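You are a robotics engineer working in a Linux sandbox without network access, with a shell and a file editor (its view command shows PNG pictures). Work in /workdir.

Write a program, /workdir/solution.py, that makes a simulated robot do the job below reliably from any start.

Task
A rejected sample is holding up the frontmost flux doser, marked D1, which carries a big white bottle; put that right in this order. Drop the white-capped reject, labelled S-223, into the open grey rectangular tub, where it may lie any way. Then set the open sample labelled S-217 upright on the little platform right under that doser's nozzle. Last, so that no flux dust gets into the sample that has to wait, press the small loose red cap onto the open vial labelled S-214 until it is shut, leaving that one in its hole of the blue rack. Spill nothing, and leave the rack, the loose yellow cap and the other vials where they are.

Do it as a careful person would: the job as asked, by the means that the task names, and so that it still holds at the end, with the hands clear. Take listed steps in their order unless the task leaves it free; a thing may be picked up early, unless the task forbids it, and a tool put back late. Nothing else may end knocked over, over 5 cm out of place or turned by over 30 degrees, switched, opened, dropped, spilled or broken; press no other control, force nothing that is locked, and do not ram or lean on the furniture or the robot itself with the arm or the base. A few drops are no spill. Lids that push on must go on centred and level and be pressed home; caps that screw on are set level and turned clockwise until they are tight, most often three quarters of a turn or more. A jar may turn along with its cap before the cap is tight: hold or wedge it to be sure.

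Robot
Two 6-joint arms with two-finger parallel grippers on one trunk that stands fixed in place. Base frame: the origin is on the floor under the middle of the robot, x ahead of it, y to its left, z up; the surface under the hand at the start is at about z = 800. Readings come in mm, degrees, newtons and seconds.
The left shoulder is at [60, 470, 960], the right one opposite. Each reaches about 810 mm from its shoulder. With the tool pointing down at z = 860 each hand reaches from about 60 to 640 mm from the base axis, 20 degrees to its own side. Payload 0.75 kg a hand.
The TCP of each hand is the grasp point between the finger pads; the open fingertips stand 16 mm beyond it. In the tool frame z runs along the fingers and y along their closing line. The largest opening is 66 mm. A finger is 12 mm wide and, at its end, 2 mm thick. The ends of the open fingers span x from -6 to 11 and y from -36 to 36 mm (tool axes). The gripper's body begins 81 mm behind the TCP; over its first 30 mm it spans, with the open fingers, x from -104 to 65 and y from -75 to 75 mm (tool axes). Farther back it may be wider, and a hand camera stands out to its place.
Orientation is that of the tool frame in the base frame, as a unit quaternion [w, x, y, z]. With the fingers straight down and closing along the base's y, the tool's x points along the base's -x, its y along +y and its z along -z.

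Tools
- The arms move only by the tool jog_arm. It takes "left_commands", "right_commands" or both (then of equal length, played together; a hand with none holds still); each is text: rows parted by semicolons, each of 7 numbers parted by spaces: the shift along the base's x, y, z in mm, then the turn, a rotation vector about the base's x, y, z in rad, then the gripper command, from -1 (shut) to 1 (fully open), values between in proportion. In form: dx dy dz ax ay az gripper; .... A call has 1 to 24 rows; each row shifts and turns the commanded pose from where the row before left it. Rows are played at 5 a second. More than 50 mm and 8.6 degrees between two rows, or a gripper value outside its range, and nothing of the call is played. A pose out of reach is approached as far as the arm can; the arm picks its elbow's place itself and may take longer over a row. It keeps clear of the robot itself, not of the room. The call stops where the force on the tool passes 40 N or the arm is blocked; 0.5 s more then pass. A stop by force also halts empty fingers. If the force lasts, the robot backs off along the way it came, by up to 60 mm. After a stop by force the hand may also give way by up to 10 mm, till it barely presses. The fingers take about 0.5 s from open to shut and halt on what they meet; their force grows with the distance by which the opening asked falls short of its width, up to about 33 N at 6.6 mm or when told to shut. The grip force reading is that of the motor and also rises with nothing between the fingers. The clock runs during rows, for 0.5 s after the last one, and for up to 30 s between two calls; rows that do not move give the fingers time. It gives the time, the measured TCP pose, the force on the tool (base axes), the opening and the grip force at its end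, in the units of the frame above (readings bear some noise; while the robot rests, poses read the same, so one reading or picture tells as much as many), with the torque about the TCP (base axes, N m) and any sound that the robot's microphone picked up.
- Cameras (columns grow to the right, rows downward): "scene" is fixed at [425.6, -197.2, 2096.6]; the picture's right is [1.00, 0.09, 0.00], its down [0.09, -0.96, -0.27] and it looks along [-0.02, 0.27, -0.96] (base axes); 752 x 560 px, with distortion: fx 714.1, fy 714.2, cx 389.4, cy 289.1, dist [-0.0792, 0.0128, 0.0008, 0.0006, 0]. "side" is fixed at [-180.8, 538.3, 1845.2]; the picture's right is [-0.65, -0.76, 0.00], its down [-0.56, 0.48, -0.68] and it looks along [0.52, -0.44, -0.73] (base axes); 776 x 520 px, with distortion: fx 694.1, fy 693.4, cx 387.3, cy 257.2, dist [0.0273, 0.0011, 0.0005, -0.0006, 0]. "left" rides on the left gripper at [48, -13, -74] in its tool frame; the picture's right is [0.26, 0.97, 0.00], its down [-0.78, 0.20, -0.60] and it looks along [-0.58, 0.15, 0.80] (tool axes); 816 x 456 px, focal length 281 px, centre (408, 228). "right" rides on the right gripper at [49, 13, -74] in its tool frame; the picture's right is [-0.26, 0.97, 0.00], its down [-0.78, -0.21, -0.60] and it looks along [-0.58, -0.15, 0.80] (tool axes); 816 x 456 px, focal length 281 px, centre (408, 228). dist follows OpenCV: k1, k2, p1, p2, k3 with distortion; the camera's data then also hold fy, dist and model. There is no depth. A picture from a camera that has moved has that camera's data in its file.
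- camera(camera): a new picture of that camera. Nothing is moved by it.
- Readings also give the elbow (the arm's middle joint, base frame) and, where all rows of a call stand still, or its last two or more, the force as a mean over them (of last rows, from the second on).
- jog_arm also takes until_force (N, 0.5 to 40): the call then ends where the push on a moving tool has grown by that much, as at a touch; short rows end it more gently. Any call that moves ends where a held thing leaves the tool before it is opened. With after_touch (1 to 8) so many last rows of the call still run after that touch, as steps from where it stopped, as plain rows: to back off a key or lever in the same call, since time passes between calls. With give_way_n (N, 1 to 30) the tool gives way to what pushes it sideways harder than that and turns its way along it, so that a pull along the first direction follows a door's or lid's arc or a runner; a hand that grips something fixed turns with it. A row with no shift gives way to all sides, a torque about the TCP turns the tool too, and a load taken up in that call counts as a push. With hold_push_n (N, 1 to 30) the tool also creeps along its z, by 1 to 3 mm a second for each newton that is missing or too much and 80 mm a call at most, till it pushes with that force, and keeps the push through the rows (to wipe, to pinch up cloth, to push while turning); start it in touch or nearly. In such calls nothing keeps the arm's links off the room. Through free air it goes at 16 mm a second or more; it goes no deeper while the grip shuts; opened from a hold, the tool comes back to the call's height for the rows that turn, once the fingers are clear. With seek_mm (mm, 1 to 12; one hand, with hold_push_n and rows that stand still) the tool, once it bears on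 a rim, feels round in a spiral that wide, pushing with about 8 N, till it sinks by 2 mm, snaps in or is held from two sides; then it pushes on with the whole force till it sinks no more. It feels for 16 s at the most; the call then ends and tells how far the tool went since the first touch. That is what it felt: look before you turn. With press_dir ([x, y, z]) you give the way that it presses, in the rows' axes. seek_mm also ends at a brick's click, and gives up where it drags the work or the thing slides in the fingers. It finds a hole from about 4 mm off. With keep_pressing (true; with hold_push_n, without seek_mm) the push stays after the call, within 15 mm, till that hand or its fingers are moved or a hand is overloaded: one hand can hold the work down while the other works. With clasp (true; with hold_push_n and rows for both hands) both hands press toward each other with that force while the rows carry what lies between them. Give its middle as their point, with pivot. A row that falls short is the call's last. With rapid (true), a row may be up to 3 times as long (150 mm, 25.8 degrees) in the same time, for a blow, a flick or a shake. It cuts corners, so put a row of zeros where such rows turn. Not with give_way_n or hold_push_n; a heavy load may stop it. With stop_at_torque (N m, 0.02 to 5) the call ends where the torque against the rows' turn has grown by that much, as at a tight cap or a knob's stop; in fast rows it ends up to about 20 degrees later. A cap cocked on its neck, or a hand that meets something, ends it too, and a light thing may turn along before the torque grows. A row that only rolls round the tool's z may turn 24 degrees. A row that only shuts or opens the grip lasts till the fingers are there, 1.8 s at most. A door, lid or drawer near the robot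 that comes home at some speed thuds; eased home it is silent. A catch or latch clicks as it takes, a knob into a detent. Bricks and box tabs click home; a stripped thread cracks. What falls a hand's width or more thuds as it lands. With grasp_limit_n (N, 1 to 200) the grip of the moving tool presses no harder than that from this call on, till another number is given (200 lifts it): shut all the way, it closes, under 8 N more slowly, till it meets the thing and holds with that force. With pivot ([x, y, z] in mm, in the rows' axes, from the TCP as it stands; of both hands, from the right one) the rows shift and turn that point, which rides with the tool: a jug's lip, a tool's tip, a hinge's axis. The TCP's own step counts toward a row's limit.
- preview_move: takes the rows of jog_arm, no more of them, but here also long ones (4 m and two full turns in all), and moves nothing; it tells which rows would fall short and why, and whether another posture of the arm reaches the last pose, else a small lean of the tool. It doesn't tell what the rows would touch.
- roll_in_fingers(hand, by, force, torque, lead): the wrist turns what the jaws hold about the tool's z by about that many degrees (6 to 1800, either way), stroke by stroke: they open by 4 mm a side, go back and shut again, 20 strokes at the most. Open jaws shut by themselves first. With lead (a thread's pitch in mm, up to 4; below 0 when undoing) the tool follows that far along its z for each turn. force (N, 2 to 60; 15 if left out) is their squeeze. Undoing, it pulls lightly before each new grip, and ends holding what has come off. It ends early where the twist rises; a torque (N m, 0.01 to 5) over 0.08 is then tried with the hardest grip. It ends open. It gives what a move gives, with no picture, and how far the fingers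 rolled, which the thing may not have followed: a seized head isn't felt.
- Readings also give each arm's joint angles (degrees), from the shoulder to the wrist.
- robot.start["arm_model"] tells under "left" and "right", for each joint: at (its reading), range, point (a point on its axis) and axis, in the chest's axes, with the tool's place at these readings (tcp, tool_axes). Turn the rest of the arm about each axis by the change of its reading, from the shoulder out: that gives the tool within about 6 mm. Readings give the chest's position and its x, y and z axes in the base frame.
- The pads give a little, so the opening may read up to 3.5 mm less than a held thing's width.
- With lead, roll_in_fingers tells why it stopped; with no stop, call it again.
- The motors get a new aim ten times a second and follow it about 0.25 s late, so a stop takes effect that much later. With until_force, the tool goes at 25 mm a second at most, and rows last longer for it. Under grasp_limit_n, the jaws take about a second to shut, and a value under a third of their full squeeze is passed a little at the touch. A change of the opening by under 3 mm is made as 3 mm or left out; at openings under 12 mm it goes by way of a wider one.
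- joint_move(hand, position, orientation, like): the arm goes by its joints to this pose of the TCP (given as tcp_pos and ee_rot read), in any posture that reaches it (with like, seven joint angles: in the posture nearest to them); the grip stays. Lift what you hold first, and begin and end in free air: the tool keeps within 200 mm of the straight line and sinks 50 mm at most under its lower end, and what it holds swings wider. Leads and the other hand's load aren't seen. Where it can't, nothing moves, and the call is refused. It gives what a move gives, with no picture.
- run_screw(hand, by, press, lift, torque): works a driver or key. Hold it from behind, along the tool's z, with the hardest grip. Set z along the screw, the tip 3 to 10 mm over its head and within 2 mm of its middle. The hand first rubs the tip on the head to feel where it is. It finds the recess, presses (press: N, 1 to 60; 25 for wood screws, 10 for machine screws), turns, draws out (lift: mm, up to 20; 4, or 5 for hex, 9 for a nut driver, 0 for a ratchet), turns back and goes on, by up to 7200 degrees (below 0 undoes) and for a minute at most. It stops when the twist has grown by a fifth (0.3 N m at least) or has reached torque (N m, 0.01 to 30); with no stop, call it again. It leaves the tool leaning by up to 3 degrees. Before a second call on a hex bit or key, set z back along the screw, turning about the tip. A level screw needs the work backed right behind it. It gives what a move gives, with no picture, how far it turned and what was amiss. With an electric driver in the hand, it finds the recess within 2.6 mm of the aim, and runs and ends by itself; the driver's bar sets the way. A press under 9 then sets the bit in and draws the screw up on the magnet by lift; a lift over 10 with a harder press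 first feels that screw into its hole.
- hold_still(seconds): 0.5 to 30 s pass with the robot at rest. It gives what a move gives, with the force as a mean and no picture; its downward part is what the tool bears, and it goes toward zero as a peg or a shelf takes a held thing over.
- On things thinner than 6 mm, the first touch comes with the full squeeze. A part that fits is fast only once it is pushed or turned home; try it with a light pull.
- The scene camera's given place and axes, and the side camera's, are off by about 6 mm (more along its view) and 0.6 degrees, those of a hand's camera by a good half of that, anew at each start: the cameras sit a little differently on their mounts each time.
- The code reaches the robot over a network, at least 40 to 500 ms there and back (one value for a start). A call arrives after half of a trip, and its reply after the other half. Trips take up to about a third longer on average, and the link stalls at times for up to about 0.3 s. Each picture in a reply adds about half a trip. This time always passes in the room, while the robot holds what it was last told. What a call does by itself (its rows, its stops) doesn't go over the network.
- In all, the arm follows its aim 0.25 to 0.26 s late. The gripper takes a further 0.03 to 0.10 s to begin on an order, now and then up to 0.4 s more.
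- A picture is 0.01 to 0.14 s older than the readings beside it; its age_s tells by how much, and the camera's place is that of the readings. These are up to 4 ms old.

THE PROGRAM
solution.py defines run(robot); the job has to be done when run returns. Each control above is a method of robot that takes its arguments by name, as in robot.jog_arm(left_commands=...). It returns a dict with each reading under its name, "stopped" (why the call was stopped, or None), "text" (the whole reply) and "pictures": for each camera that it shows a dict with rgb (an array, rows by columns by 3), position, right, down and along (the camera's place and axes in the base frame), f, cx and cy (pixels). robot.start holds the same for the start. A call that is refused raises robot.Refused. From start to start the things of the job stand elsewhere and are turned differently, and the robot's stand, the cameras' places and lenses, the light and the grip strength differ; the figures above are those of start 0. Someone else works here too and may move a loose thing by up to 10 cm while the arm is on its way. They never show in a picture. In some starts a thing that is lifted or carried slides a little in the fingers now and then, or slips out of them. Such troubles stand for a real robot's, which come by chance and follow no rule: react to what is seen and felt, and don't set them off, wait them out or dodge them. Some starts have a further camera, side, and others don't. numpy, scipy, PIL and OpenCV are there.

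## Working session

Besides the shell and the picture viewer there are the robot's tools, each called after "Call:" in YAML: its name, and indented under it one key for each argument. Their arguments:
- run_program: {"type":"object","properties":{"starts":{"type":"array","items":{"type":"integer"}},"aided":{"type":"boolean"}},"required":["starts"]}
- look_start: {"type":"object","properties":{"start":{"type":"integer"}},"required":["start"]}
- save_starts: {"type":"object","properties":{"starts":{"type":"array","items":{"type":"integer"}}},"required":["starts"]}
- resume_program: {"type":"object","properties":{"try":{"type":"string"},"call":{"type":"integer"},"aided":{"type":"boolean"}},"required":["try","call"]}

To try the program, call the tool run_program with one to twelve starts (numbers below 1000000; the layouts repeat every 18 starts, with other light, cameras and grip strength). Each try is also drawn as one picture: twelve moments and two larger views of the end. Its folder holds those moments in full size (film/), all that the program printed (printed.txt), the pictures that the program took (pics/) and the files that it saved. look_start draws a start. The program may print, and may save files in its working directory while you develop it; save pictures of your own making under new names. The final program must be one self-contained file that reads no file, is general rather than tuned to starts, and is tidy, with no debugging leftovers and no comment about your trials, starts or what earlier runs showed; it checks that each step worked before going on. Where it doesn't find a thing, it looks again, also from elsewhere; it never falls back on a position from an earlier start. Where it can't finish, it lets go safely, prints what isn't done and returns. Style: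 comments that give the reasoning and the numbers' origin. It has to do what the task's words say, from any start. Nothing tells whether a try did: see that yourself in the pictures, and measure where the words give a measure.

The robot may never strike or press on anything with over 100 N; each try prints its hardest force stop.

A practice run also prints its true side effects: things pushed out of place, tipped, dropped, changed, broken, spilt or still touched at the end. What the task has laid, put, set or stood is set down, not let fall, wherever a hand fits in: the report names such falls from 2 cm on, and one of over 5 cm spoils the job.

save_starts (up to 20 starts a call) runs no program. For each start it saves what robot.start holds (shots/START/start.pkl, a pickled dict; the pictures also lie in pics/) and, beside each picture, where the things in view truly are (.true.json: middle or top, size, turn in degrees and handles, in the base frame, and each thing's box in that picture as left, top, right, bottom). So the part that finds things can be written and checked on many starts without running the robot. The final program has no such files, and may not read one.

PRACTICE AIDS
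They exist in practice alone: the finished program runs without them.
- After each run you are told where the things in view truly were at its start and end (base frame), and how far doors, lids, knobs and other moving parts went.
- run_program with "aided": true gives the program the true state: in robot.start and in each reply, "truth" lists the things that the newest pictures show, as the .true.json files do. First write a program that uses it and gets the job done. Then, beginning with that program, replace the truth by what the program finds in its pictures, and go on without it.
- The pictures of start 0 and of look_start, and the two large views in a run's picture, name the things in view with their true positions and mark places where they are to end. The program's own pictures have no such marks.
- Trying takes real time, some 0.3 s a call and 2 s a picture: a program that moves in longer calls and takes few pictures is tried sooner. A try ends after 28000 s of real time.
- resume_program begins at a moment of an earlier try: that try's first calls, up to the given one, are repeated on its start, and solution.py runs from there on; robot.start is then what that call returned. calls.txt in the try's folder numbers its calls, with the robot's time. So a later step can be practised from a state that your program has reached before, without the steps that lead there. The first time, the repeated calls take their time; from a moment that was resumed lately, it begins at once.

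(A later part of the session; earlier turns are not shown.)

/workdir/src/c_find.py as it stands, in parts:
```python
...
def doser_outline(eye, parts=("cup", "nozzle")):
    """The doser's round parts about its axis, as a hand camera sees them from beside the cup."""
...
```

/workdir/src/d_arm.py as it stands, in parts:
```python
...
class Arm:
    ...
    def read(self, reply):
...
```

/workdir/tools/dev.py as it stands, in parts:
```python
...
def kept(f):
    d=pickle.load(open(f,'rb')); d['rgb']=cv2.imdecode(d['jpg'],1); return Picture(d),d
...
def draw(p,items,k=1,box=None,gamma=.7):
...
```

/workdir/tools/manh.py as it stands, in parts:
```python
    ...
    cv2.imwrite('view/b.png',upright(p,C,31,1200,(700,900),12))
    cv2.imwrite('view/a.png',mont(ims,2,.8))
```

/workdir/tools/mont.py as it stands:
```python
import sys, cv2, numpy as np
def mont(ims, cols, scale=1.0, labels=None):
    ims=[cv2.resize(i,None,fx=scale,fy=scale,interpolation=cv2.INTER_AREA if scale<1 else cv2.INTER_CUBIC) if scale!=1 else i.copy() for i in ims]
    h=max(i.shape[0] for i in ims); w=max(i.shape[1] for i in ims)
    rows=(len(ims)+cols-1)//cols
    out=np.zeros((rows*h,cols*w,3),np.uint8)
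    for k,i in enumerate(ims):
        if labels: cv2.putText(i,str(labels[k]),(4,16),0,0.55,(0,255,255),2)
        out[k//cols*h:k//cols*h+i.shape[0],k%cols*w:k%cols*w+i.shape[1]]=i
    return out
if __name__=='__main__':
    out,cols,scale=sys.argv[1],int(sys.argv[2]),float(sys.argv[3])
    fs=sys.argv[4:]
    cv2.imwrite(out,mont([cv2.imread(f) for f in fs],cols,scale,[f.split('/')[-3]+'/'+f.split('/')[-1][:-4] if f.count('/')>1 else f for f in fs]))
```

```bash
cd /workdir && cat src/d_arm.py
```

```text
# ---------------------------------------------------------------------------
# The arms
# ---------------------------------------------------------------------------
# A pose is (x, y, z, azimuth, pitch) in mm and degrees: the TCP, the compass direction in
# which the fingers lean, and how far they point down. They always close on the level.
def pose_of(point, azimuth, pitch):
    return np.r_[point, azimuth, pitch].astype(float)


def shifted(pose, by):
    return pose + np.r_[by, 0, 0]


def tool_axes(pose):
    return about(2, np.radians(pose[..., 3])) @ about(1, np.radians(pose[..., 4] + 90))


def aimed(point, azimuth, pitch, held):
    """The pose that puts a place on the tool (held, in tool axes) at this point."""
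    pose = pose_of(point, azimuth, pitch)
    return shifted(pose, -tool_axes(pose) @ held)


def between(a, b, mm, degrees):
    """Poses from just after a up to b, in steps no longer than these."""
    n = int(max(np.linalg.norm((b - a)[:3]) / mm, np.hypot(*(b - a)[3:]) / degrees)) + 1
    return a + (b - a) * np.arange(1, n + 1)[:, None] / n


def eased(a, b, mm):
    """Like between, with the last step split in three that get shorter."""
    poses = np.r_[[a], between(a, b, mm, mm / 4)]
    return np.r_[poses[1:-1], b + (poses[-2] - b) * np.array([[0.4], [0.12], [0]])]


class Linkage:
    """One arm's geometry, taken from the robot's own arm model.

    Joints, in radians: base, shoulder, elbow, forearm roll, wrist pitch, wrist roll.
    """

    def __init__(self, start, hand):
        model = start["arm_model"][hand]
        points = np.array(model["point"], float)
        self.shoulder = np.array(start["chest position"]) + points[1]
        self.upper = np.linalg.norm(points[3] - points[1])
        self.fore = np.linalg.norm(points[5] - points[3])
        self.hand = np.linalg.norm(np.array(model["tcp"]) - points[5])

    def forward(self, q):
        """(elbow, wrist, TCP, tool axes) for joints q."""
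        base = about(2, q[..., 0])
        elbow = self.shoulder + (base @ about(1, q[..., 1]))[..., 2] * self.upper
        forearm = base @ about(1, q[..., 1] + q[..., 2] - np.pi / 2)
        wrist = elbow + forearm[..., 0] * self.fore
        axes = forearm @ about(0, q[..., 3]) @ about(1, q[..., 4]) @ about(0, q[..., 5]) @ about(1, np.pi / 2)
        return elbow, wrist, wrist + axes[..., 2] * self.hand, axes

    def inverse(self, tcp, axes):
        """Joints with the elbow up and the wrist bent forward; the elbow is straight beyond reach."""
        w = tcp - axes[..., 2] * self.hand - self.shoulder
        d = np.linalg.norm(w, axis=-1)
        a, b = self.upper, self.fore
        base = np.arctan2(w[..., 1], w[..., 0])
        shoulder = np.arccos(w[..., 2] / d) - np.arccos(np.clip((a * a + d * d - b * b) / (2 * a * d), -1, 1))
        elbow = np.pi - np.arccos(np.clip((a * a + b * b - d * d) / (2 * a * b), -1, 1))
        forearm = about(2, base) @ about(1, shoulder + elbow - np.pi / 2)
        m = np.swapaxes(forearm, -1, -2) @ axes @ about(1, -np.pi / 2)
        return np.stack([base, shoulder, elbow, np.arctan2(m[..., 1, 0], -m[..., 2, 0]),
                         np.arccos(np.clip(m[..., 0, 0], -1, 1)), np.arctan2(m[..., 0, 1], m[..., 0, 2])], -1)

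    def levers(self, q):
        """The TCP's shift per radian of each joint, as columns."""
        return (self.forward(q + np.eye(6) * 1e-5)[2] - self.forward(q)[2]).T * 1e5

    @staticmethod
    def slack(q):
        """Degrees left to the nearest joint limit, to a straight elbow or to a straight wrist."""
        low, high = (-150, -80, 14, -170, 14, -170), (150, 78, 138, 170, 121, 170)
        q = np.degrees(q)
        return np.minimum(q - low, high - q).min(-1)

    @staticmethod
    def over_trunk(wrist):
        """Millimetres to spare between the wrist and the trunk's plate (x under 88, z under 882),
        from which the robot keeps the wrist's middle 55 mm away."""
        return np.hypot(np.maximum(wrist[..., 0] - 88, 0), np.maximum(wrist[..., 2] - 882, 0)) - 55


def hand_hull(gap):
    """Points on the hand's outside in tool axes: (body, fingers). The sizes are those of the
    robot's description, and for the parts behind it as measured in the fixed cameras."""
    rail = grid([-26, 30], span(75, 18.75), [-108, -76])
    wrist = grid([-25, 25], [-32, 0, 32], [-215, -190, -165, -140, -115])
    bracket = np.array([(x, y, z) for y in (-23, 0, 23)
                        for x, z in ((-88, -92), (-106, -112), (-106, -132), (-75, -150), (-55, -112))])
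    camera = grid([40, 65], [-26, 0, 26], [-95, -72])
    fingers = np.array([(x * side, (gap / 2 + y) * hand, z) for side in (-1, 1) for hand in (-1, 1)
                        for x, y, z in ((6, 2, 16), (11, 7, -6), (19, 15, -32), (28, 24, -58), (28, 0, -58))])
    return np.r_[rail, wrist, bracket, camera], fingers


class Room:
    """The obstacles, as upright boxes."""

    def __init__(self, machine):
        self.boxes = {}
        for k, (x0, x1, y0, y1, *z) in enumerate(FIXED_BOXES):
            z0, z1 = z if len(z) == 2 else (BENCH_Z, z[0])
            middle = machine.to_world([(x0 + x1) / 2, (y0 + y1) / 2, 0])
            self.put(k, middle, machine.yaw, x1 - x0, y1 - y0, z1, z0)

    def put(self, name, middle, yaw, length, width, top, bottom=BENCH_Z):
        self.boxes[name] = (at_height(middle, (top + bottom) / 2), about(2, np.radians(yaw)),
                            np.array([length, width, top - bottom]) / 2)

    def distance(self, points, ignore=()):
        nearest = np.full(points.shape[:-1], np.inf)
        flat = points.reshape(-1, 3)
        low, high = flat.min(0), flat.max(0)
        for name, (middle, turn, half) in self.boxes.items():
            extent = np.abs(turn) @ half + 120  # farther boxes do not matter
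            if name in ignore or (middle + extent < low).any() or (middle - extent > high).any():
                continue
            over = np.abs((points - middle) @ turn) - half
            outside = np.sqrt((np.maximum(over, 0) ** 2).sum(-1))
            nearest = np.minimum(nearest, outside + np.minimum(over.max(-1), 0))
        return np.minimum(nearest, 120)


class Stuck(Exception):
    """A step cannot be done."""


class Arm:
    # The joints' friction leaves each joint behind its command. Rows: moving down (-) and up (+)
    # in angle; in degrees, as measured in slow steps. The shoulder's share when it lifts the arm
    # grows with the reach, and is added in lag().
    LAG = np.radians([[-0.05, 0.0, -0.6, -0.15, -0.25, 0.0], [0.15, -0.1, -0.1, 0.15, 0.1, 0.15]])
    LIFT_LAG = np.radians(0.0048)  # per mm of reach
    OPEN = 66.0

    def __init__(self, robot, hand):
        self.robot, self.hand = robot, hand
        self.link = Linkage(robot.start, hand)
        # What the hand's camera has shown of the readings' error: true = turn @ read, read + shift.
        self.turn, self.shift = np.eye(3), np.zeros(3)
        self.learnt = np.zeros((2, 6))
        self.rising = np.ones(6, int)
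        self.opening = self.OPEN
        self.load = np.zeros((0, 3))  # points on a held thing, in tool axes
        self.read(robot.start)
        self.command, self.unsure = self.q.copy(), False
        y = self.axes[:, 1]
        self.pose = pose_of(self.tcp, bearing(y) - 90, 90)

    def read(self, reply):
        w, x, y, z = reply[self.hand + "_ee_rot"]
        self.read_tcp = np.array(reply[self.hand + "_tcp_pos"], float)
        self.read_axes = Rotation.from_quat([x, y, z, w]).as_matrix()
        self.q = self.link.inverse(self.read_tcp, self.read_axes)
        self.gap = reply[self.hand + "_finger_gap"]
        self.force = np.array(reply[self.hand + "_wrist_force"], float)
        self.reply = reply  # DBG

    @property
    def tcp(self):
        return self.read_tcp + self.shift

    @property
    def axes(self):
        return self.turn @ self.read_axes

    @property
    def here(self):
        """The pose that the hand is at."""
        azimuth = self.pose[3] + (bearing(self.axes[:, 1]) - 90 - self.pose[3] + 180) % 360 - 180
        fingers = self.axes[:, 2]
        return pose_of(self.tcp, azimuth, np.degrees(np.arctan2(-fingers[2], fingers @ heading(azimuth))))

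    def joints(self, poses):
        return self.link.inverse(poses[..., :3] - self.shift, self.turn.T @ tool_axes(poses))

    # --- planning ---

    def clearance(self, room, poses, ignore=(), fingers=True, gap=None):
        """For each pose, the least distance of arm, hand and load from the obstacles;
        negative where the arm cannot take the pose."""
        q = self.joints(poses)
        elbow, wrist = (p + self.shift for p in self.link.forward(q)[:2])
        # Balls along the links: (share of the link, radius).
        upper, fore = np.array([(0.5, 30), (0.75, 30), (1, 52)]), np.array(
            [(0.15, 48), (0.3, 42), (0.45, 22), (0.6, 22), (0.72, 34), (0.86, 38), (1, 38)])
        balls = np.concatenate([a[..., None, :] + (b - a)[..., None, :] * parts[:, :1] for a, b, parts in
                                ((self.link.shoulder + 0 * elbow, elbow, upper), (elbow, wrist, fore))], -2)
        body, tips = hand_hull(max(self.gap, self.opening) if gap is None else gap)
        hull = np.r_[body, tips, self.load] if fingers else body
        hull = poses[..., None, :3] + hull @ np.swapaxes(tool_axes(poses), -1, -2)
        radii = np.r_[upper[:, 1], fore[:, 1], np.zeros(hull.shape[-2])]
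        points = np.concatenate([balls, hull], -2)
        free = room.distance(points, ignore)
        if "bench" not in ignore:
            free = np.minimum(free, points[..., 2] - BENCH_Z)
        slack = np.minimum(self.link.slack(q), self.link.over_trunk(wrist - self.shift))
        return np.where(slack < 0, slack - 50, (free - radii).min(-1))

    def best(self, room, plans, ignore=(), cost=0.0, enough=25.0, **hull):
        """(clearance, plan) of the best of these plans, each a list of poses."""
        plans = np.array(plans)
        free = self.clearance(room, plans, ignore, **hull).min(1)
        slack = self.link.slack(self.joints(plans)).min(1)
        k = (np.minimum(free, enough) + 0.4 * np.minimum(slack, 20) - cost).argmax()
        return float(free[k]), plans[k]

    def route(self, room, goal, margin=40.0):
        """Corners of a short way to the goal that keeps the margin where it can."""
        start = self.here
        ends = np.minimum(self.clearance(room, np.array([start, goal])), margin)

        def cost(a, b):
            poses = between(a, b, 15, 5)
            # Near either end no more room can be asked for than there is at that end.
            wanted = np.minimum(margin, np.minimum(*(room_there - 2 + 0.25 * np.linalg.norm(poses[:, :3] - end[:3], axis=1)
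                                                     for room_there, end in zip(ends, (start, goal)))))
            free = self.clearance(room, poses)
            jumps = np.abs(np.diff(self.joints(np.r_[[a], poses]), axis=0)).max() > 0.6
            if jumps or (free < np.minimum(wanted, 12)).any() or (free < -50).any():
                return np.inf
            return len(poses) + (np.maximum(wanted - free, 0) ** 2).sum() / 25

        direct = cost(start, goal)
        if direct < len(between(start, goal, 15, 5)) + 2:
            return [goal]
        # Otherwise search a graph of free poses scattered round both ends, and above them.
        random = np.random.default_rng(0)
        nodes = start + (goal - start) * random.choice([0, 0, 0.25, 0.5, 0.75, 1, 1], (900, 1))
        size = random.uniform(0.1, 1, (900, 1))
        nodes += size * random.uniform([-220, -220, -30, -50, -25], [120, 220, 380, 50, 25], (900, 5))
        if len(self.load):  # a load keeps its lean
            nodes[:, 4] = np.clip(nodes[:, 4], *sorted((start[4], goal[4])))
        raised = [shifted(end, UP * h) for end in (start, goal) for h in (50, 100, 170)]
        nodes = np.r_[raised, nodes]
        nodes = np.r_[[start, goal], nodes[self.clearance(room, nodes) > 0.7 * margin][:130]]
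        # Edges start at their bare length and are only checked once a shortest way uses them.
        steps = np.abs(nodes[:, None] - nodes)
        costs = np.maximum(np.linalg.norm(steps[..., :3], axis=2) / 15, np.hypot(steps[..., 3], steps[..., 4]) / 5)
        costs += np.maximum(np.abs(self.joints(nodes)[:, None] - self.joints(nodes)).max(2) - 3.3, 0) * 1e3 + 1
        checked = {}
        best = (direct, [goal])
        for _ in range(1500):
            before = dijkstra(costs, indices=0, return_predecessors=True)[1]
            way = [1]
            while way[0] > 0:
                way.insert(0, before[way[0]])
            if way[0] < 0:
                break
            edges = list(zip(way, way[1:]))
            if sum(costs[e] for e in edges) * 1.25 >= best[0]:
                break
            for i, j in edges:
                if (i, j) not in checked:
                    checked[i, j] = costs[i, j] = cost(nodes[i], nodes[j]) + 1
            total = sum(costs[e] for e in edges)
            if total < best[0]:
                best = (total, list(nodes[way[1:]]))
        if not np.isfinite(best[0]):
            raise Stuck("the %s arm finds no free way" % self.hand)
        return best[1]

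    # --- moving ---

    def lag(self, q, rising):
        lag = (self.LAG + self.learnt)[rising, np.arange(6)]
        if not rising[1]:
            lag[1] -= self.LIFT_LAG * apart(self.link.forward(q)[2], self.link.shoulder)
        return lag

    def rows(self, commands):
        """These joint commands as rows of jog_arm, each with the command that it ends at."""
        rows, last = [], self.command
        for q in commands:
            (p0, p1), (r0, r1) = self.link.forward(np.array([last, q]))[2:]
            shift, turn = p1 - p0, Rotation.from_matrix(r1 @ r0.T).as_rotvec()
            n = int(max(np.linalg.norm(shift) / 48, np.linalg.norm(turn) / 0.145)) + 1  # the limits of a row
            text = " ".join("%.5f" % v for v in (*shift / n, *turn / n, 2 * self.opening / self.OPEN - 1))
            rows += [(text, last + (q - last) * (k + 1) / n) for k in range(n)]
            last = q
        return rows

    def send(self, commands, **options):
        """Play these joint commands. Returns why the robot stopped early, or None."""
        rows = self.rows(commands)
        for k in range(0, len(rows), 24):
            call = rows[k:k + 24]
            reply = self.robot.jog_arm(**{self.hand + "_commands": ";".join(text for text, _ in call)}, **options)
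            self.read(reply)
            self.command = call[-1][1]
            if reply["stopped"] or "out of reach" in reply["text"]:
                note("stopped", reply["stopped"], [l for l in reply["text"].splitlines() if "reach" in l or "stop" in l])  # DBG
                # The robot has changed its command; the next free move shows by how much.
                self.command, self.unsure = self.q + self.resting(self.q), True
                return reply["stopped"] or "out of reach"
        return None

    def resting(self, q):
        """The lag in the middle of the friction's band, where the joints do not creep."""
        return (self.lag(q, np.zeros(6, int)) + self.lag(q, np.ones(6, int))) / 2

    def drive(self, path, learn=True):
        """Go through these joint angles with each joint's command led by its lag."""
        commands, last, rising = [], self.q, self.rising
        command, since = self.command, self.q  # since: where each joint last turned back
        for q in path:
            moves = np.abs(q - last) > 0.0004
            now = np.where(moves, q > last, rising).astype(int)
            since = np.where(now != rising, last, since)
            if moves[1] and abs((last + self.lag(last, now) - command)[1]) > 0.012:
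                # Take up the shoulder's wide band before the other joints set off.
                band = np.eye(6)[1] * (last + self.lag(last, now) - command)
                commands += [command + band * share for share in (0.65, 0.9)]
            rising, last = now, np.where(moves, q, last)
            command = np.where(moves, q + self.lag(q, rising), command)
            commands.append(command)
        self.rising = rising
        stopped = self.send(commands + [command, command])  # the arm follows late, and swings in
        if learn and not stopped:
            short = np.where(np.abs(last - since) > 0.0004, last - self.q, 0)
            if self.unsure:
                self.command, self.unsure = self.command - (last - self.q), False
            else:
                self.learnt[rising, np.arange(6)] += 0.6 * short
                self.learnt = np.clip(self.learnt, -0.02, 0.02)
        return stopped

    def follow(self, poses, learn=True):
        self.pose = np.array(poses[-1], float)
        stopped = self.drive(self.joints(np.asarray(poses)), learn)
        note("   follow", self.hand, self.pose, "err", self.tcp - self.pose[:3], self.rising)  # DBG
        return stopped

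    def slide(self, goal, step=12.0, learn=True):
        """A straight move that slows down at its end."""
        return self.follow(eased(self.here, goal, step), learn)

    def settle(self, tolerance=1.0, rise=0.0, tries=8):
        """Close in on the present pose, on the level to the tolerance and in height to twice that.

        In small steps the joints stick and then jump by half a degree, but after a run-up of a
        degree or so they land within about 0.5 mm of where they did before. So the three large
        joints repeat the same run-up with a corrected aim, while the wrist stays as it is.
        """
        inward = heading(bearing(self.link.shoulder - self.tcp))
        run_up = inward * 9 + np.cross(UP, inward) * 7 + UP * rise
        for left in range(tries, -1, -1):
            miss = self.pose[:3] - self.tcp
            near = max(np.hypot(miss[0], miss[1]), abs(miss[2]) / 2) < tolerance
            if near or not left:
                return near
            way = miss + run_up * np.array([[0.5], [1], [1], [0.7], [0.45], [0.25], [0.12], [0.04], [0]])
            steps = np.linalg.solve(self.link.levers(self.q)[:, :3], way.T).T
            self.drive(self.q + np.pad(steps, ((0, 0), (0, 3))))
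            note("      trim", 3, "err", self.tcp - self.pose[:3])  # DBG

    def travel(self, room, goal, step=30.0):
        poses, last = [], self.here
        for corner in self.route(room, goal):
            poses += list(eased(last, corner, step))  # slowing down keeps the corner sharp
            last = corner
        return self.follow(poses)

    def grip(self, opening, wait=3, **options):
        self.opening = opening
        return self.send([self.command] * wait, **options)
```

```bash
cd /workdir && cat src/e_job.py src/z_debug.py tools/dev.py tools/fake.py tools/build.py tools/log.py
```

```text
# ---------------------------------------------------------------------------
# The job
# ---------------------------------------------------------------------------
SIDE_PITCH = 25.0
CUP_BOX = 10


class Job:
    def __init__(self, robot):
        self.robot = robot
        self.left, self.right = Arm(robot, "left"), Arm(robot, "right")
        self.machine = find_machine(Picture(robot.start["pictures"]["scene"]))
        self.room = Room(self.machine)

    def look(self, arm, tag):
        picture = Picture(self.robot.camera(camera=arm.hand)["pictures"][arm.hand])
        turn = picture.true_turn(self.machine.yaw)
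        if turn is not None:
            arm.turn = turn
        picture.pos = arm.tcp + arm.turn @ (picture.pos - arm.read_tcp)
        picture.axes = arm.turn @ picture.axes
        note(tag, "turn", None if turn is None else np.degrees(Rotation.from_matrix(turn).as_rotvec()))  # DBG
        keep(tag, picture, arm, self.machine, truth=arm.reply.get("truth"))  # DBG
        return picture

    def park(self, arm):
        side = np.sign(arm.link.shoulder[1])
        arm.travel(self.room, pose_of([230, 520 * side, 1150], 0, 90))

    def survey(self):
        picture = Picture(self.robot.camera(camera="scene")["pictures"]["scene"])
        keep("scene", picture, None, self.machine)  # DBG
        m, room = self.machine, self.room
        places = m.to_world(grid(np.arange(-520, -40, 3), np.arange(-850, 150, 3), [BENCH_Z + TUB_H]))
        score, self.tub, self.tub_yaw = find_tub(picture, places[m.free_bench(places, 25)])
        room.put("tub", self.tub, self.tub_yaw, TUB_L, TUB_W, BENCH_Z + TUB_H)
        places = m.to_world(grid(np.arange(-520, -40, 2), np.arange(-430, 150, 2), [BENCH_Z + VIAL_H]))
        score, self.sample = find_rims(picture, places[m.free_bench(places, 10)], 1)[0]
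        room.put("sample", self.sample, 0, 31, 31, BENCH_Z + VIAL_H)
        self.cap = find_loose_cap(picture, m, "red")
        rack = find_rack(picture)
        room.put("rack", *rack, RACK_L, RACK_W, 870)
        places = (rack_holes(*rack)[:, None] + grid(span(6, 1.5), span(6, 1.5), [23])).reshape(-1, 3)
        rims = [p for s, p in find_rims(picture, places, 5) if s > 0.55]
        self.waiting = min(rims, key=lambda p: m.to_own(p)[0])

    def fix_on_doser(self, tag, reach, parts):
        arm = self.left
        picture = self.look(arm, tag)
        share, foot = locate(picture, lambda eye: doser_outline(eye, parts), self.machine.origin, reach, 0.6 * reach)
        arm.shift = arm.shift + self.machine.origin - foot
        note(tag, share, "off", foot - self.machine.origin, "shift", arm.shift)  # DBG
        return picture

    def doser_plan(self, height):
        seat = self.machine.origin + UP * (SEAT_Z + height)
        plans = [[pose_of(seat - heading(az) * (4 + back) + UP * up, az, SIDE_PITCH) for back, up in ((0, 0), (0, 21), (45, 21))]
                 for az in np.arange(0, 61, 2.5) + self.machine.yaw]
        free, plan = self.left.best(self.room, plans, [CUP_BOX, 11, 12, 13, 14, 15], enough=50)
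        note("doser plan", free, plan[0])  # DBG
        return plan[0]

    def take_reject(self):
        arm = self.left
        axis = self.machine.origin + UP * 1055
        free, (view,) = arm.best(self.room, [[pose_of(axis - heading(az) * 130, az, SIDE_PITCH)] for az in range(10, 70, 5)], enough=60)
        note("view", free, view)  # DBG
        arm.travel(self.room, view)
        self.fix_on_doser("far", 40, ("cup", "nozzle", "cap"))
        grasp = self.doser_plan(40)
        back = -heading(grasp[3])
        arm.travel(self.room, shifted(grasp, back * 50))
        self.fix_on_doser("near", 10, ("cup", "nozzle", "cap"))
        arm.slide(grasp)
        self.fix_on_doser("at", 8, ("cup", "nozzle", "cap"))
        arm.settle(1.5)
        arm.grip(0, 5)
        self.fix_on_doser("held", 8, ("cup", "nozzle", "cap"))
        note("gap", arm.gap, arm.reply["left_gripper_force"])  # DBG
        arm.slide(shifted(arm.here, UP * 20), 6)
        self.look(arm, "lifted")
        arm.slide(shifted(arm.pose, back * 50), 8)
        self.look(arm, "out")
        arm.load = grid([-25, 45], [-18, 18], [-20, 25])

    def drop_reject(self):
        arm = self.left
        out = bearing(self.tub - arm.link.shoulder)
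        options = grid(out + span(60, 10), [90, 80, 70, 60])
        plans = [[aimed(self.tub, az, pitch, [25, 0, 150]), pose_of(self.tub + UP * 70, az, 45), pose_of(self.tub + UP * 30, az, 38)] for az, pitch in options]
        free, (view, hover, low) = arm.best(self.room, plans, ["tub"], (90 - options[:, 1]) * 0.2 + np.abs(options[:, 0] - out - 30) * 0.05, enough=40)
        note("tub plan", free, view)  # DBG
        arm.travel(self.room, view)
        picture = self.look(arm, "tub_view")
        share, place = locate(picture, lambda eye: tub_outline(self.tub_yaw), self.tub, 25, 10)
        note("tub", share, place - self.tub)  # DBG
        arm.slide(hover, 25)
        self.look(arm, "tub_hover")
        arm.slide(low)
        self.look(arm, "tub_low")
        arm.grip(66, 4)
        arm.load = np.zeros((0, 3))
        arm.slide(hover)
        arm.slide(aimed(self.tub, view[3], view[4], [25, 0, 90]), 25)
        self.look(arm, "tub_after")

    def side_plan(self, rim):
        arm = self.left
        azimuths = np.arange(-90, 100, 5)
        plans = [[pose_of(rim + UP * (48 - VIAL_H + up) - heading(az) * 4, az, SIDE_PITCH) for up in (-2, 25, 55)] for az in azimuths]
        return arm.best(self.room, plans, ["sample", "bench"], gap=56)

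    def find_sample(self, tag, reach):
        picture = self.look(self.left, tag)
        share, place = locate(picture, rim_outline, self.sample, reach, min(reach, 12))
        self.left.shift = self.left.shift + self.sample - place
        note(tag, share, "off", place - self.sample, "shift", self.left.shift)  # DBG

    def take_sample(self):
        arm = self.left
        free, (grasp, _, above) = self.side_plan(self.sample)
        grasp = shifted(grasp, UP * 2)
        note("side plan", free, grasp)  # DBG
        arm.grip(56, 1)
        arm.travel(self.room, aimed(self.sample, grasp[3], 50, [0, 0, 90]))
        self.find_sample("vial_view", 25)
        arm.slide(above)
        self.find_sample("vial_above", 10)
        arm.slide(grasp)
        arm.settle(1.5, 4)
        self.look(arm, "vial_at")
        self.held = arm.axes.T @ (at_height(self.sample, BENCH_Z) - arm.tcp)
        arm.grip(0, 5)
        note("gap", arm.gap, self.held)  # DBG
        self.look(arm, "vial_held")
        arm.slide(shifted(grasp, UP * 30))
        self.look(arm, "vial_up30")
        arm.load = grid([-25, 45], [-18, 18], [-20, 35])
        del self.room.boxes["sample"]

    def set_sample(self):
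        arm = self.left
        seated = self.doser_plan(48)
        back = -heading(seated[3])
        arm.travel(self.room, shifted(seated, back * 60 + UP * 21))
        self.fix_on_doser("near2", 14, ("cup", "nozzle"))
        hover = aimed(self.machine.origin + UP * (SEAT_Z + 21), seated[3], SIDE_PITCH, self.held)
        arm.slide(shifted(hover, back * 25))
        self.fix_on_doser("near3", 6, ("cup", "nozzle"))
        arm.slide(hover, 8)
        self.fix_on_doser("over", 6, ("cup", "nozzle"))
        arm.settle(1.0)
        self.look(arm, "over2")
        arm.slide(shifted(hover, -UP * 11), 4)
        self.look(arm, "half")
        arm.slide(shifted(hover, -UP * 23), 4, learn=False)
        self.look(arm, "down")
        arm.grip(50, 4)
        arm.load = np.zeros((0, 3))
        self.look(arm, "open")
        arm.slide(shifted(seated, back * 50))
        self.look(arm, "after")
        self.park(arm)


def run(robot):
    job = Job(robot)
    job.park(job.left); job.park(job.right)
    job.survey()
    job.take_reject()
    job.drop_reject()
    job.take_sample()
    job.set_sample()


np.set_printoptions(precision=1, suppress=True, linewidth=220)
def note(*a):
    print(*[("%.2f" % x) if isinstance(x, float) else x for x in a])
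import pickle
_n=[0]
def keep(tag,p,arm=None,machine=None,**extra):
    _n[0]+=1
    d=dict(jpg=cv2.imencode('.png',p.rgb)[1],position=p.pos,right=p.axes[:,0],down=p.axes[:,1],along=p.axes[:,2],f=p.focal[0],fy=p.focal[1],cx=p.centre[0],cy=p.centre[1],dist=p.dist,**extra)
    if arm is not None: d.update(tcp=arm.tcp,axes=arm.axes,gap=arm.gap,shift=arm.shift,turn=arm.turn,hand=arm.hand,pose=arm.pose)
    if machine is not None: d.update(origin=machine.origin,yaw=machine.yaw)
    pickle.dump(d,open('k%03d_%s.pkl'%(_n[0],tag),'wb'))
import sys,time,glob,pickle,os; sys.path.insert(0,'/workdir/tools'); sys.path.insert(0,'/workdir')
from common import *
from solution import *
def kept(f):
    d=pickle.load(open(f,'rb')); d['rgb']=cv2.imdecode(d['jpg'],1); return Picture(d),d
def shown(p,gamma=.7): return ((p.rgb[...,::-1]/255.)**gamma*255).astype(np.uint8).copy()
def draw(p,items,k=1,box=None,gamma=.7):
    im=shown(p,gamma); x0=y0=0
    if box: x0,y0,x1,y1=box; im=im[y0:y1,x0:x1]
    im=cv2.resize(im,None,fx=k,fy=k,interpolation=cv2.INTER_CUBIC)
    for j,pts in enumerate(items):
        for u in p.project(pts).reshape(-1,2):
            c=((u-[x0,y0]+.5)*k-.5)
            if np.abs(c).max()<5000: cv2.circle(im,tuple((c*16).astype(int)),16,[(0,0,255),(255,0,255),(0,255,255),(255,128,0)][j%4],-1,cv2.LINE_AA,4)
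    return im
def last(n=1): return sorted(glob.glob('/workdir/runs/*'))[-n]
exec(open('/workdir/tools/dev.py').read())
import solution
solution.keep=lambda *a,**k:None
class Fake:
    def __init__(s,n): s.start=start(n)
    def camera(s,camera): return s.start
import glob,sys,re
final='final' in sys.argv
fs=sorted(glob.glob('/workdir/src/[a-y]_*.py'))+([] if final else sorted(glob.glob('/workdir/src/z_*.py')))
t=''.join(open(f).read() for f in fs)
if final: t=''.join(l for l in t.splitlines(True) if '# DBG' not in l)
open('/workdir/solution.py','w').write(t)
import sys,glob,re
n=sys.argv[1] if len(sys.argv)>1 else '1'
fs=sorted(glob.glob('/workdir/runs/*'))
fs=fs[-int(n):] if n.isdigit() and len(n)<3 else [f for f in fs if f.split('/')[-1].startswith(n)]
skip=sys.argv[2] if len(sys.argv)>2 else r'^   +(follow|trim)| turn \['
for f in fs:
    print('==',f.split('/')[-1])
    for l in open(f+'/printed.txt'):
        if not re.search(skip,l): print(re.sub(r' +',' ',l.rstrip())[:230])
```

```bash
cd /workdir && cat tools/common.py; python3 tools/log.py 013 | cut -c1-170; ls runs/013_start3
```

```text
import sys, cv2, numpy as np, pickle, json, glob
from scipy.spatial.transform import Rotation as Rot
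sys.path.insert(0,'/workdir/tools')
from mont import mont
from crop import proj, truth, crop
np.set_printoptions(precision=1,suppress=True,linewidth=180)
def start(s): return pickle.load(open(f'/workdir/shots/{s}/start.pkl','rb'))
def D(s): return np.array([t for t in truth(s) if t['name']=='first doser stand'][0]['top'])*[1,1,0]
def ray(p,uv):
    uv=np.atleast_2d(np.array(uv,float))
    K=np.array([[p['f'],0,p['cx']],[0,p.get('fy',p['f']),p['cy']],[0,0,1]])
    n=cv2.undistortPoints(uv[:,None],K,np.array(p.get('dist',np.zeros(5)),float))[:,0]
    return n[:,:1]*np.array(p['right'])+n[:,1:]*np.array(p['down'])+np.array(p['along'])
def onz(p,uv,z):
    r=ray(p,uv); o=np.array(p['position']); return o+r*((z-o[2])/r[:,2:])
def ortho(p,z,x0,x1,y0,y1,res=1.0):
    xs=np.arange(x1,x0,-res);ys=np.arange(y1,y0,-res)
    Y,X=np.meshgrid(ys,xs)
    uv=proj(p,np.c_[X.ravel(),Y.ravel(),np.full(X.size,z)]).astype(np.float32).reshape(X.shape+(2,))
    return cv2.remap(p['rgb'],uv[...,0],uv[...,1],cv2.INTER_CUBIC)
== 013_start11
view 67.65 [ 590.7 322.8 1055. 25. 25. ]
far 0.80 off [-10.8 -20.4 3.4] shift [10.8 20.4 -3.4]
doser plan 42.52 [ 705.4 375.2 1035. 39.7 25. ]
near 0.72 off [4.1 1.3 0.2] shift [ 6.7 19.2 -3.6]
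at 0.44 off [3.3 3.9 1.8] shift [ 3.4 15.3 -5.4]
held 0.40 off [-0.3 -0.1 0.1] shift [ 3.7 15.4 -5.5]
gap 29.20 24.80
tub plan 56.68 [ 419. 80.9 1061.5 -15.8 70. ]
tub 0.42 [ 5.3 -0.5 -6.8]
side plan 66.86 [370.1 236.5 848. 25. 25. ]
vial_view 0.99 off [-2.6 -4.7 -0.8] shift [ 6.3 20.1 -4.7]
vial_above 0.37 off [ 1.9 1.6 -4.7] shift [ 4.3 18.5 -0. ]
gap 30.30 [41.2 -0.5 24.9]
doser plan 12.35 [ 705.4 375.2 1043. 39.7 25. ]
near2 0.57 off [-4.1 -1.7 3.5] shift [ 8.4 20.3 -3.5]
near3 0.59 off [4.2 4.2 4.6] shift [ 4.2 16.1 -8.1]
over 0.37 off [0.5 0.8 0.9] shift [ 3.7 15.3 -9. ]
== 013_start3
view 66.07 [ 589. 140.4 1055. 25. 25. ]
far 0.84 off [-6.9 32.7 -5.7] shift [ 6.9 -32.7 5.7]
doser plan 28.22 [ 703. 194.2 1035. 17.6 25. ]
near 0.70 off [3.1 4. 0.1] shift [ 3.9 -36.7 5.7]
at 0.44 off [3.8 1. 0.7] shift [ 0.1 -37.7 4.9]
held 0.37 off [ 0.1 0.2 -2.3] shift [ -0.1 -37.9 7.2]
gap 28.80 30.00
tub plan 68.00 [ 303.7 -65.4 1054.4 -32.9 60. ]
tub 0.75 [ 7.2 -7.5 3.8]
side plan 25.30 [400. 51.7 848. -80. 25. ]
vial_view 1.00 off [ 7.2 -7.8 13.6] shift [ -7.2 -30.1 -6.3]
vial_above 0.66 off [ 5.7 -1.8 1. ] shift [-12.9 -28.3 -7.3]
gap 29.50 [43.2 -0.4 24. ]
doser plan 14.02 [ 702.9 194.7 1043. 10.1 25. ]
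near2 0.49 off [-9.4 10.8 -6.9] shift [ -3.4 -39.2 -0.5]
near3 0.45 off [-2.3 -1.3 -1.5] shift [ -1.1 -37.9 1. ]
over 0.33 off [-0.1 -0. -0.8] shift [ -1.1 -37.9 1.8]
== 013_start9
view 68.00 [ 600. 269.1 1055. 25. 25. ]
far 0.81 off [-18.2 -7.9 -0.5] shift [18.2 7.9 0.5]
doser plan 37.97 [ 714.4 321.9 1035. 31.7 25. ]
near 0.73 off [ 2.3 1.4 -0.8] shift [15.9 6.5 1.3]
at 0.52 off [3.4 2.8 0.5] shift [12.5 3.7 0.8]
held 0.29 off [-2.4 -2.7 -1.6] shift [15. 6.5 2.4]
gap 29.70 24.40
tub plan 68.00 [ 383.5 38.1 1064.1 -23.1 80. ]
tub 0.42 [11.1 3.7 1.9]
side plan 68.00 [296.2 183. 848. 25. 25. ]
vial_view 0.82 off [ 7.1 -2.6 8.5] shift [ 7.9 9. -6. ]
vial_above 0.23 off [ 1.6 0.1 -1.9] shift [ 6.3 8.9 -4.2]
gap 29.30 [41.4 -0.3 23.9]
doser plan 14.14 [ 713.9 323.2 1043. 11.7 25. ]
near2 0.60 off [-10.8 4.3 -5.9] shift [17.1 4.6 1.7]
near3 0.54 off [3.8 1.5 2.1] shift [13.3 3.1 -0.4]
over 0.35 off [ 0.4 0.3 -0.4] shift [12.9 2.8 -0.1]
calls.txt
film
film.png
k001_scene.pkl
k002_far.pkl
k003_near.pkl
k004_at.pkl
k005_held.pkl
k006_lifted.pkl
k007_out.pkl
k008_tub_view.pkl
k009_tub_hover.pkl
k010_tub_low.pkl
k011_tub_after.pkl
k012_vial_view.pkl
k013_vial_above.pkl
k014_vial_at.pkl
k015_vial_held.pkl
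k016_vial_up30.pkl
k017_near2.pkl
k018_near3.pkl
k019_over.pkl
k020_over2.pkl
k021_half.pkl
k022_down.pkl
k023_open.pkl
k024_after.pkl
pics
printed.txt
solution.py
```

View /workdir/start0/pics/000_scene.png

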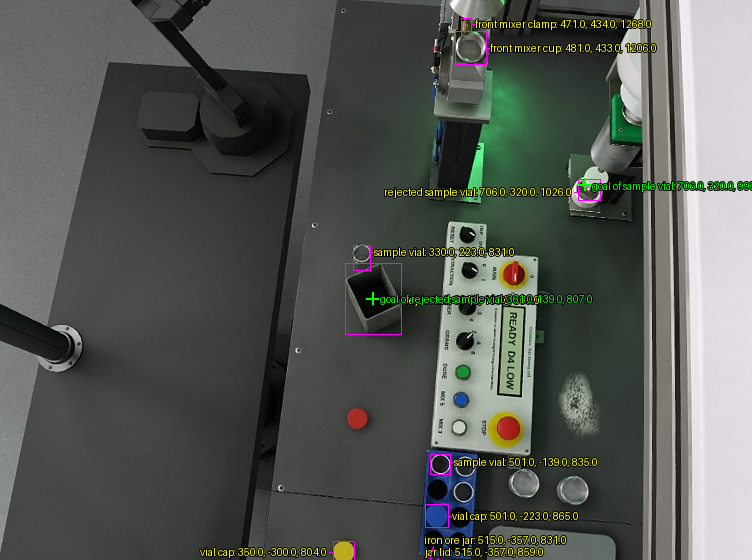

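```bash
cd /workdir && cat tools/mont.py && cat > /tmp/v.py <<'E'
exec(open('/workdir/tools/dev.py').read())
ims=[]
for tag in ['002_far','003_near','004_at','017_near2','018_near3','020_over2']:
    p,d=kept(f'runs/013_start3/k{tag}.pkl')
    o=doser_outline(p.pos-d['origin'],("cup","nozzle"))
    im=draw(p,[],1)
    cv2.putText(im,tag,(5,20),0,.7,(0,255,255),2)
    ims.append(im)
cv2.imwrite('view/a.png',np.vstack([np.hstack(ims[i:i+2]) for i in (0,2,4)]))
E
python3 /tmp/v.py
```

```text
import sys, cv2, numpy as np
def mont(ims, cols, scale=1.0, labels=None):
    ims=[cv2.resize(i,None,fx=scale,fy=scale,interpolation=cv2.INTER_AREA if scale<1 else cv2.INTER_CUBIC) if scale!=1 else i.copy() for i in ims]
    h=max(i.shape[0] for i in ims); w=max(i.shape[1] for i in ims)
    rows=(len(ims)+cols-1)//cols
    out=np.zeros((rows*h,cols*w,3),np.uint8)
    for k,i in enumerate(ims):
        if labels: cv2.putText(i,str(labels[k]),(4,16),0,0.55,(0,255,255),2)
        out[k//cols*h:k//cols*h+i.shape[0],k%cols*w:k%cols*w+i.shape[1]]=i
    return out
if __name__=='__main__':
    out,cols,scale=sys.argv[1],int(sys.argv[2]),float(sys.argv[3])
    fs=sys.argv[4:]
    cv2.imwrite(out,mont([cv2.imread(f) for f in fs],cols,scale,[f.split('/')[-3]+'/'+f.split('/')[-1][:-4] if f.count('/')>1 else f for f in fs]))
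```

View /workdir/view/a.png

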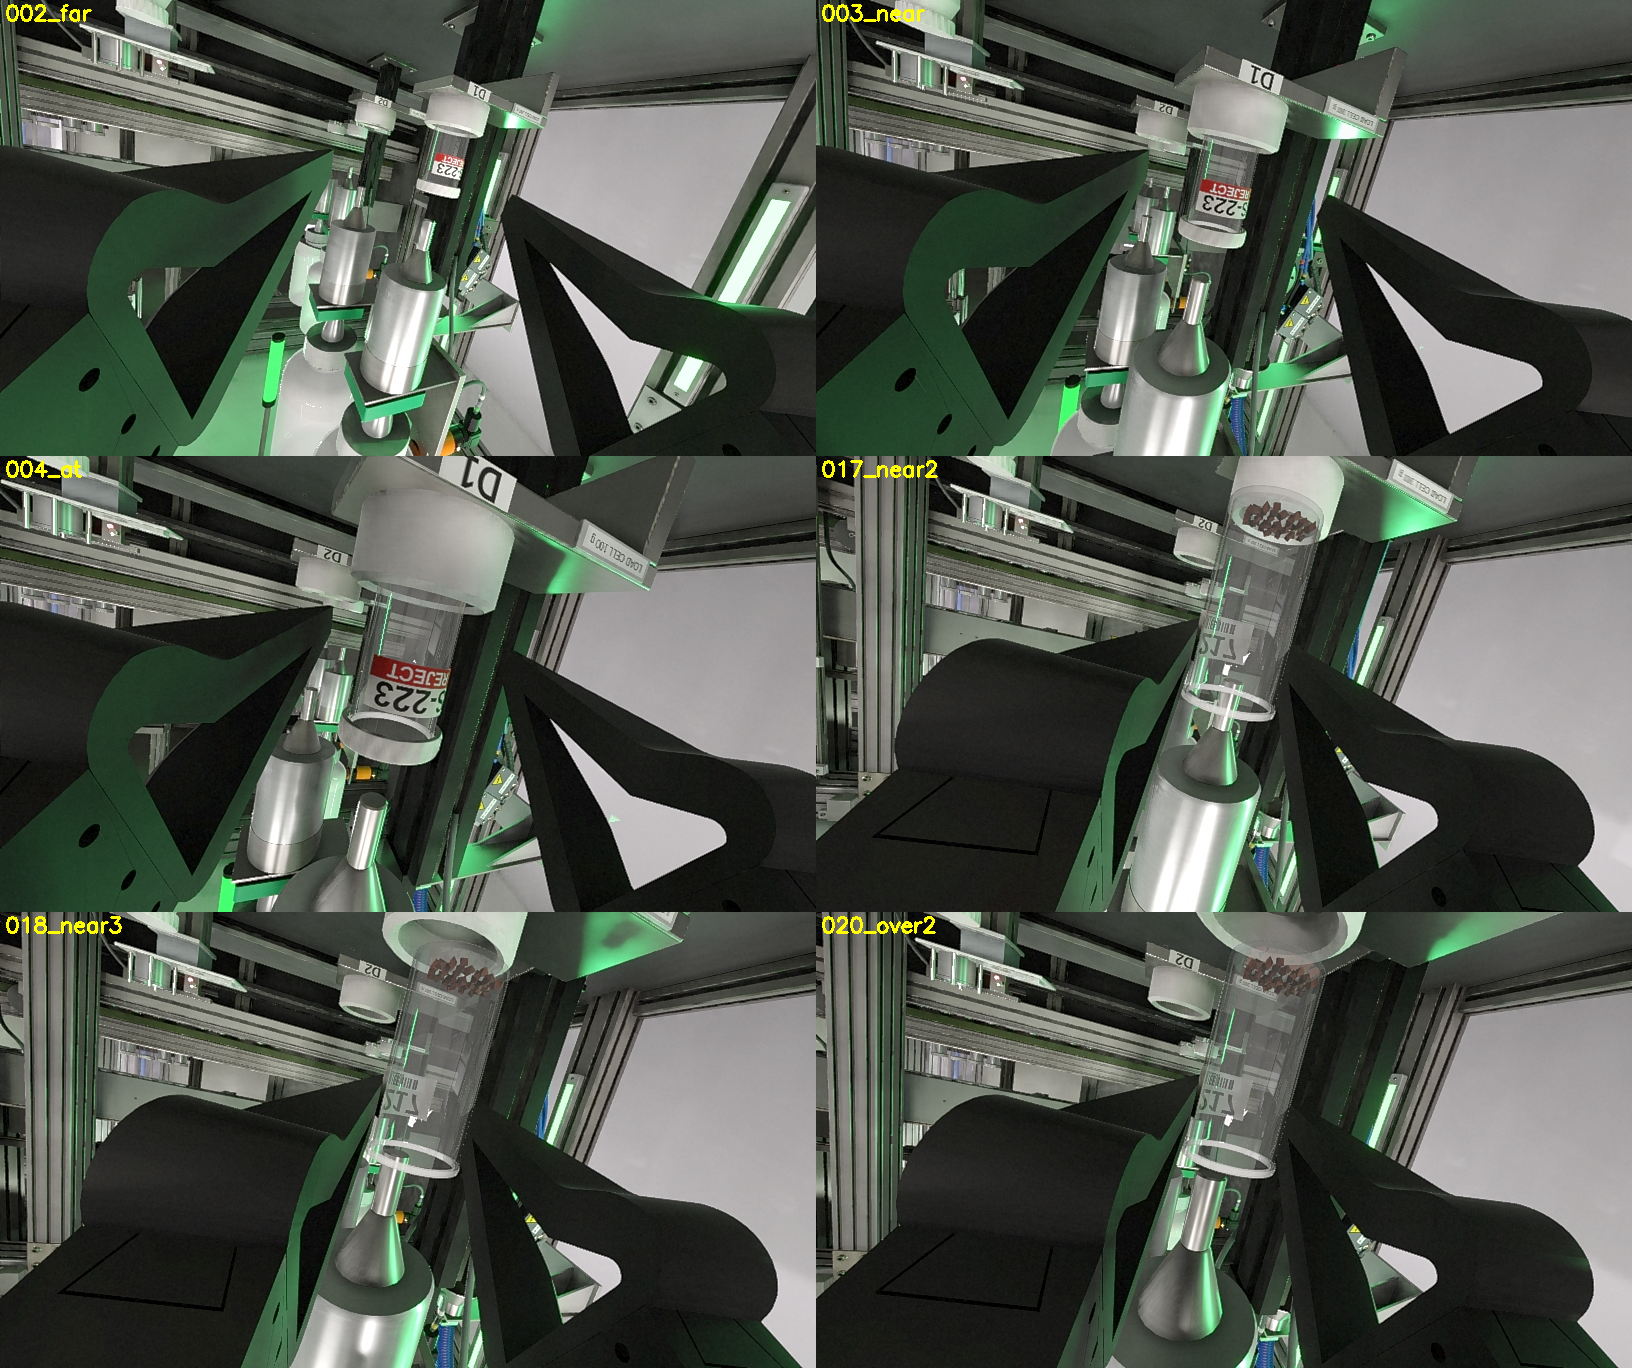

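```bash
cd /workdir && cat > /tmp/v.py <<'E'
exec(open('/workdir/tools/dev.py').read())
ims=[];lab=[]
for s in (3,11,9):
  for tag in ['020_over2','021_half','022_down','023_open','024_after']:
    p,d=kept(f'runs/013_start{s}/k{tag}.pkl')
    im=draw(p,[],1.5,(300,0,560,330))
    ims.append(im);lab.append(f'{s} {tag}')
cv2.imwrite('view/a.png',mont(ims,5,1,lab))
E
python3 /tmp/v.py
```

```text
(no output)
```

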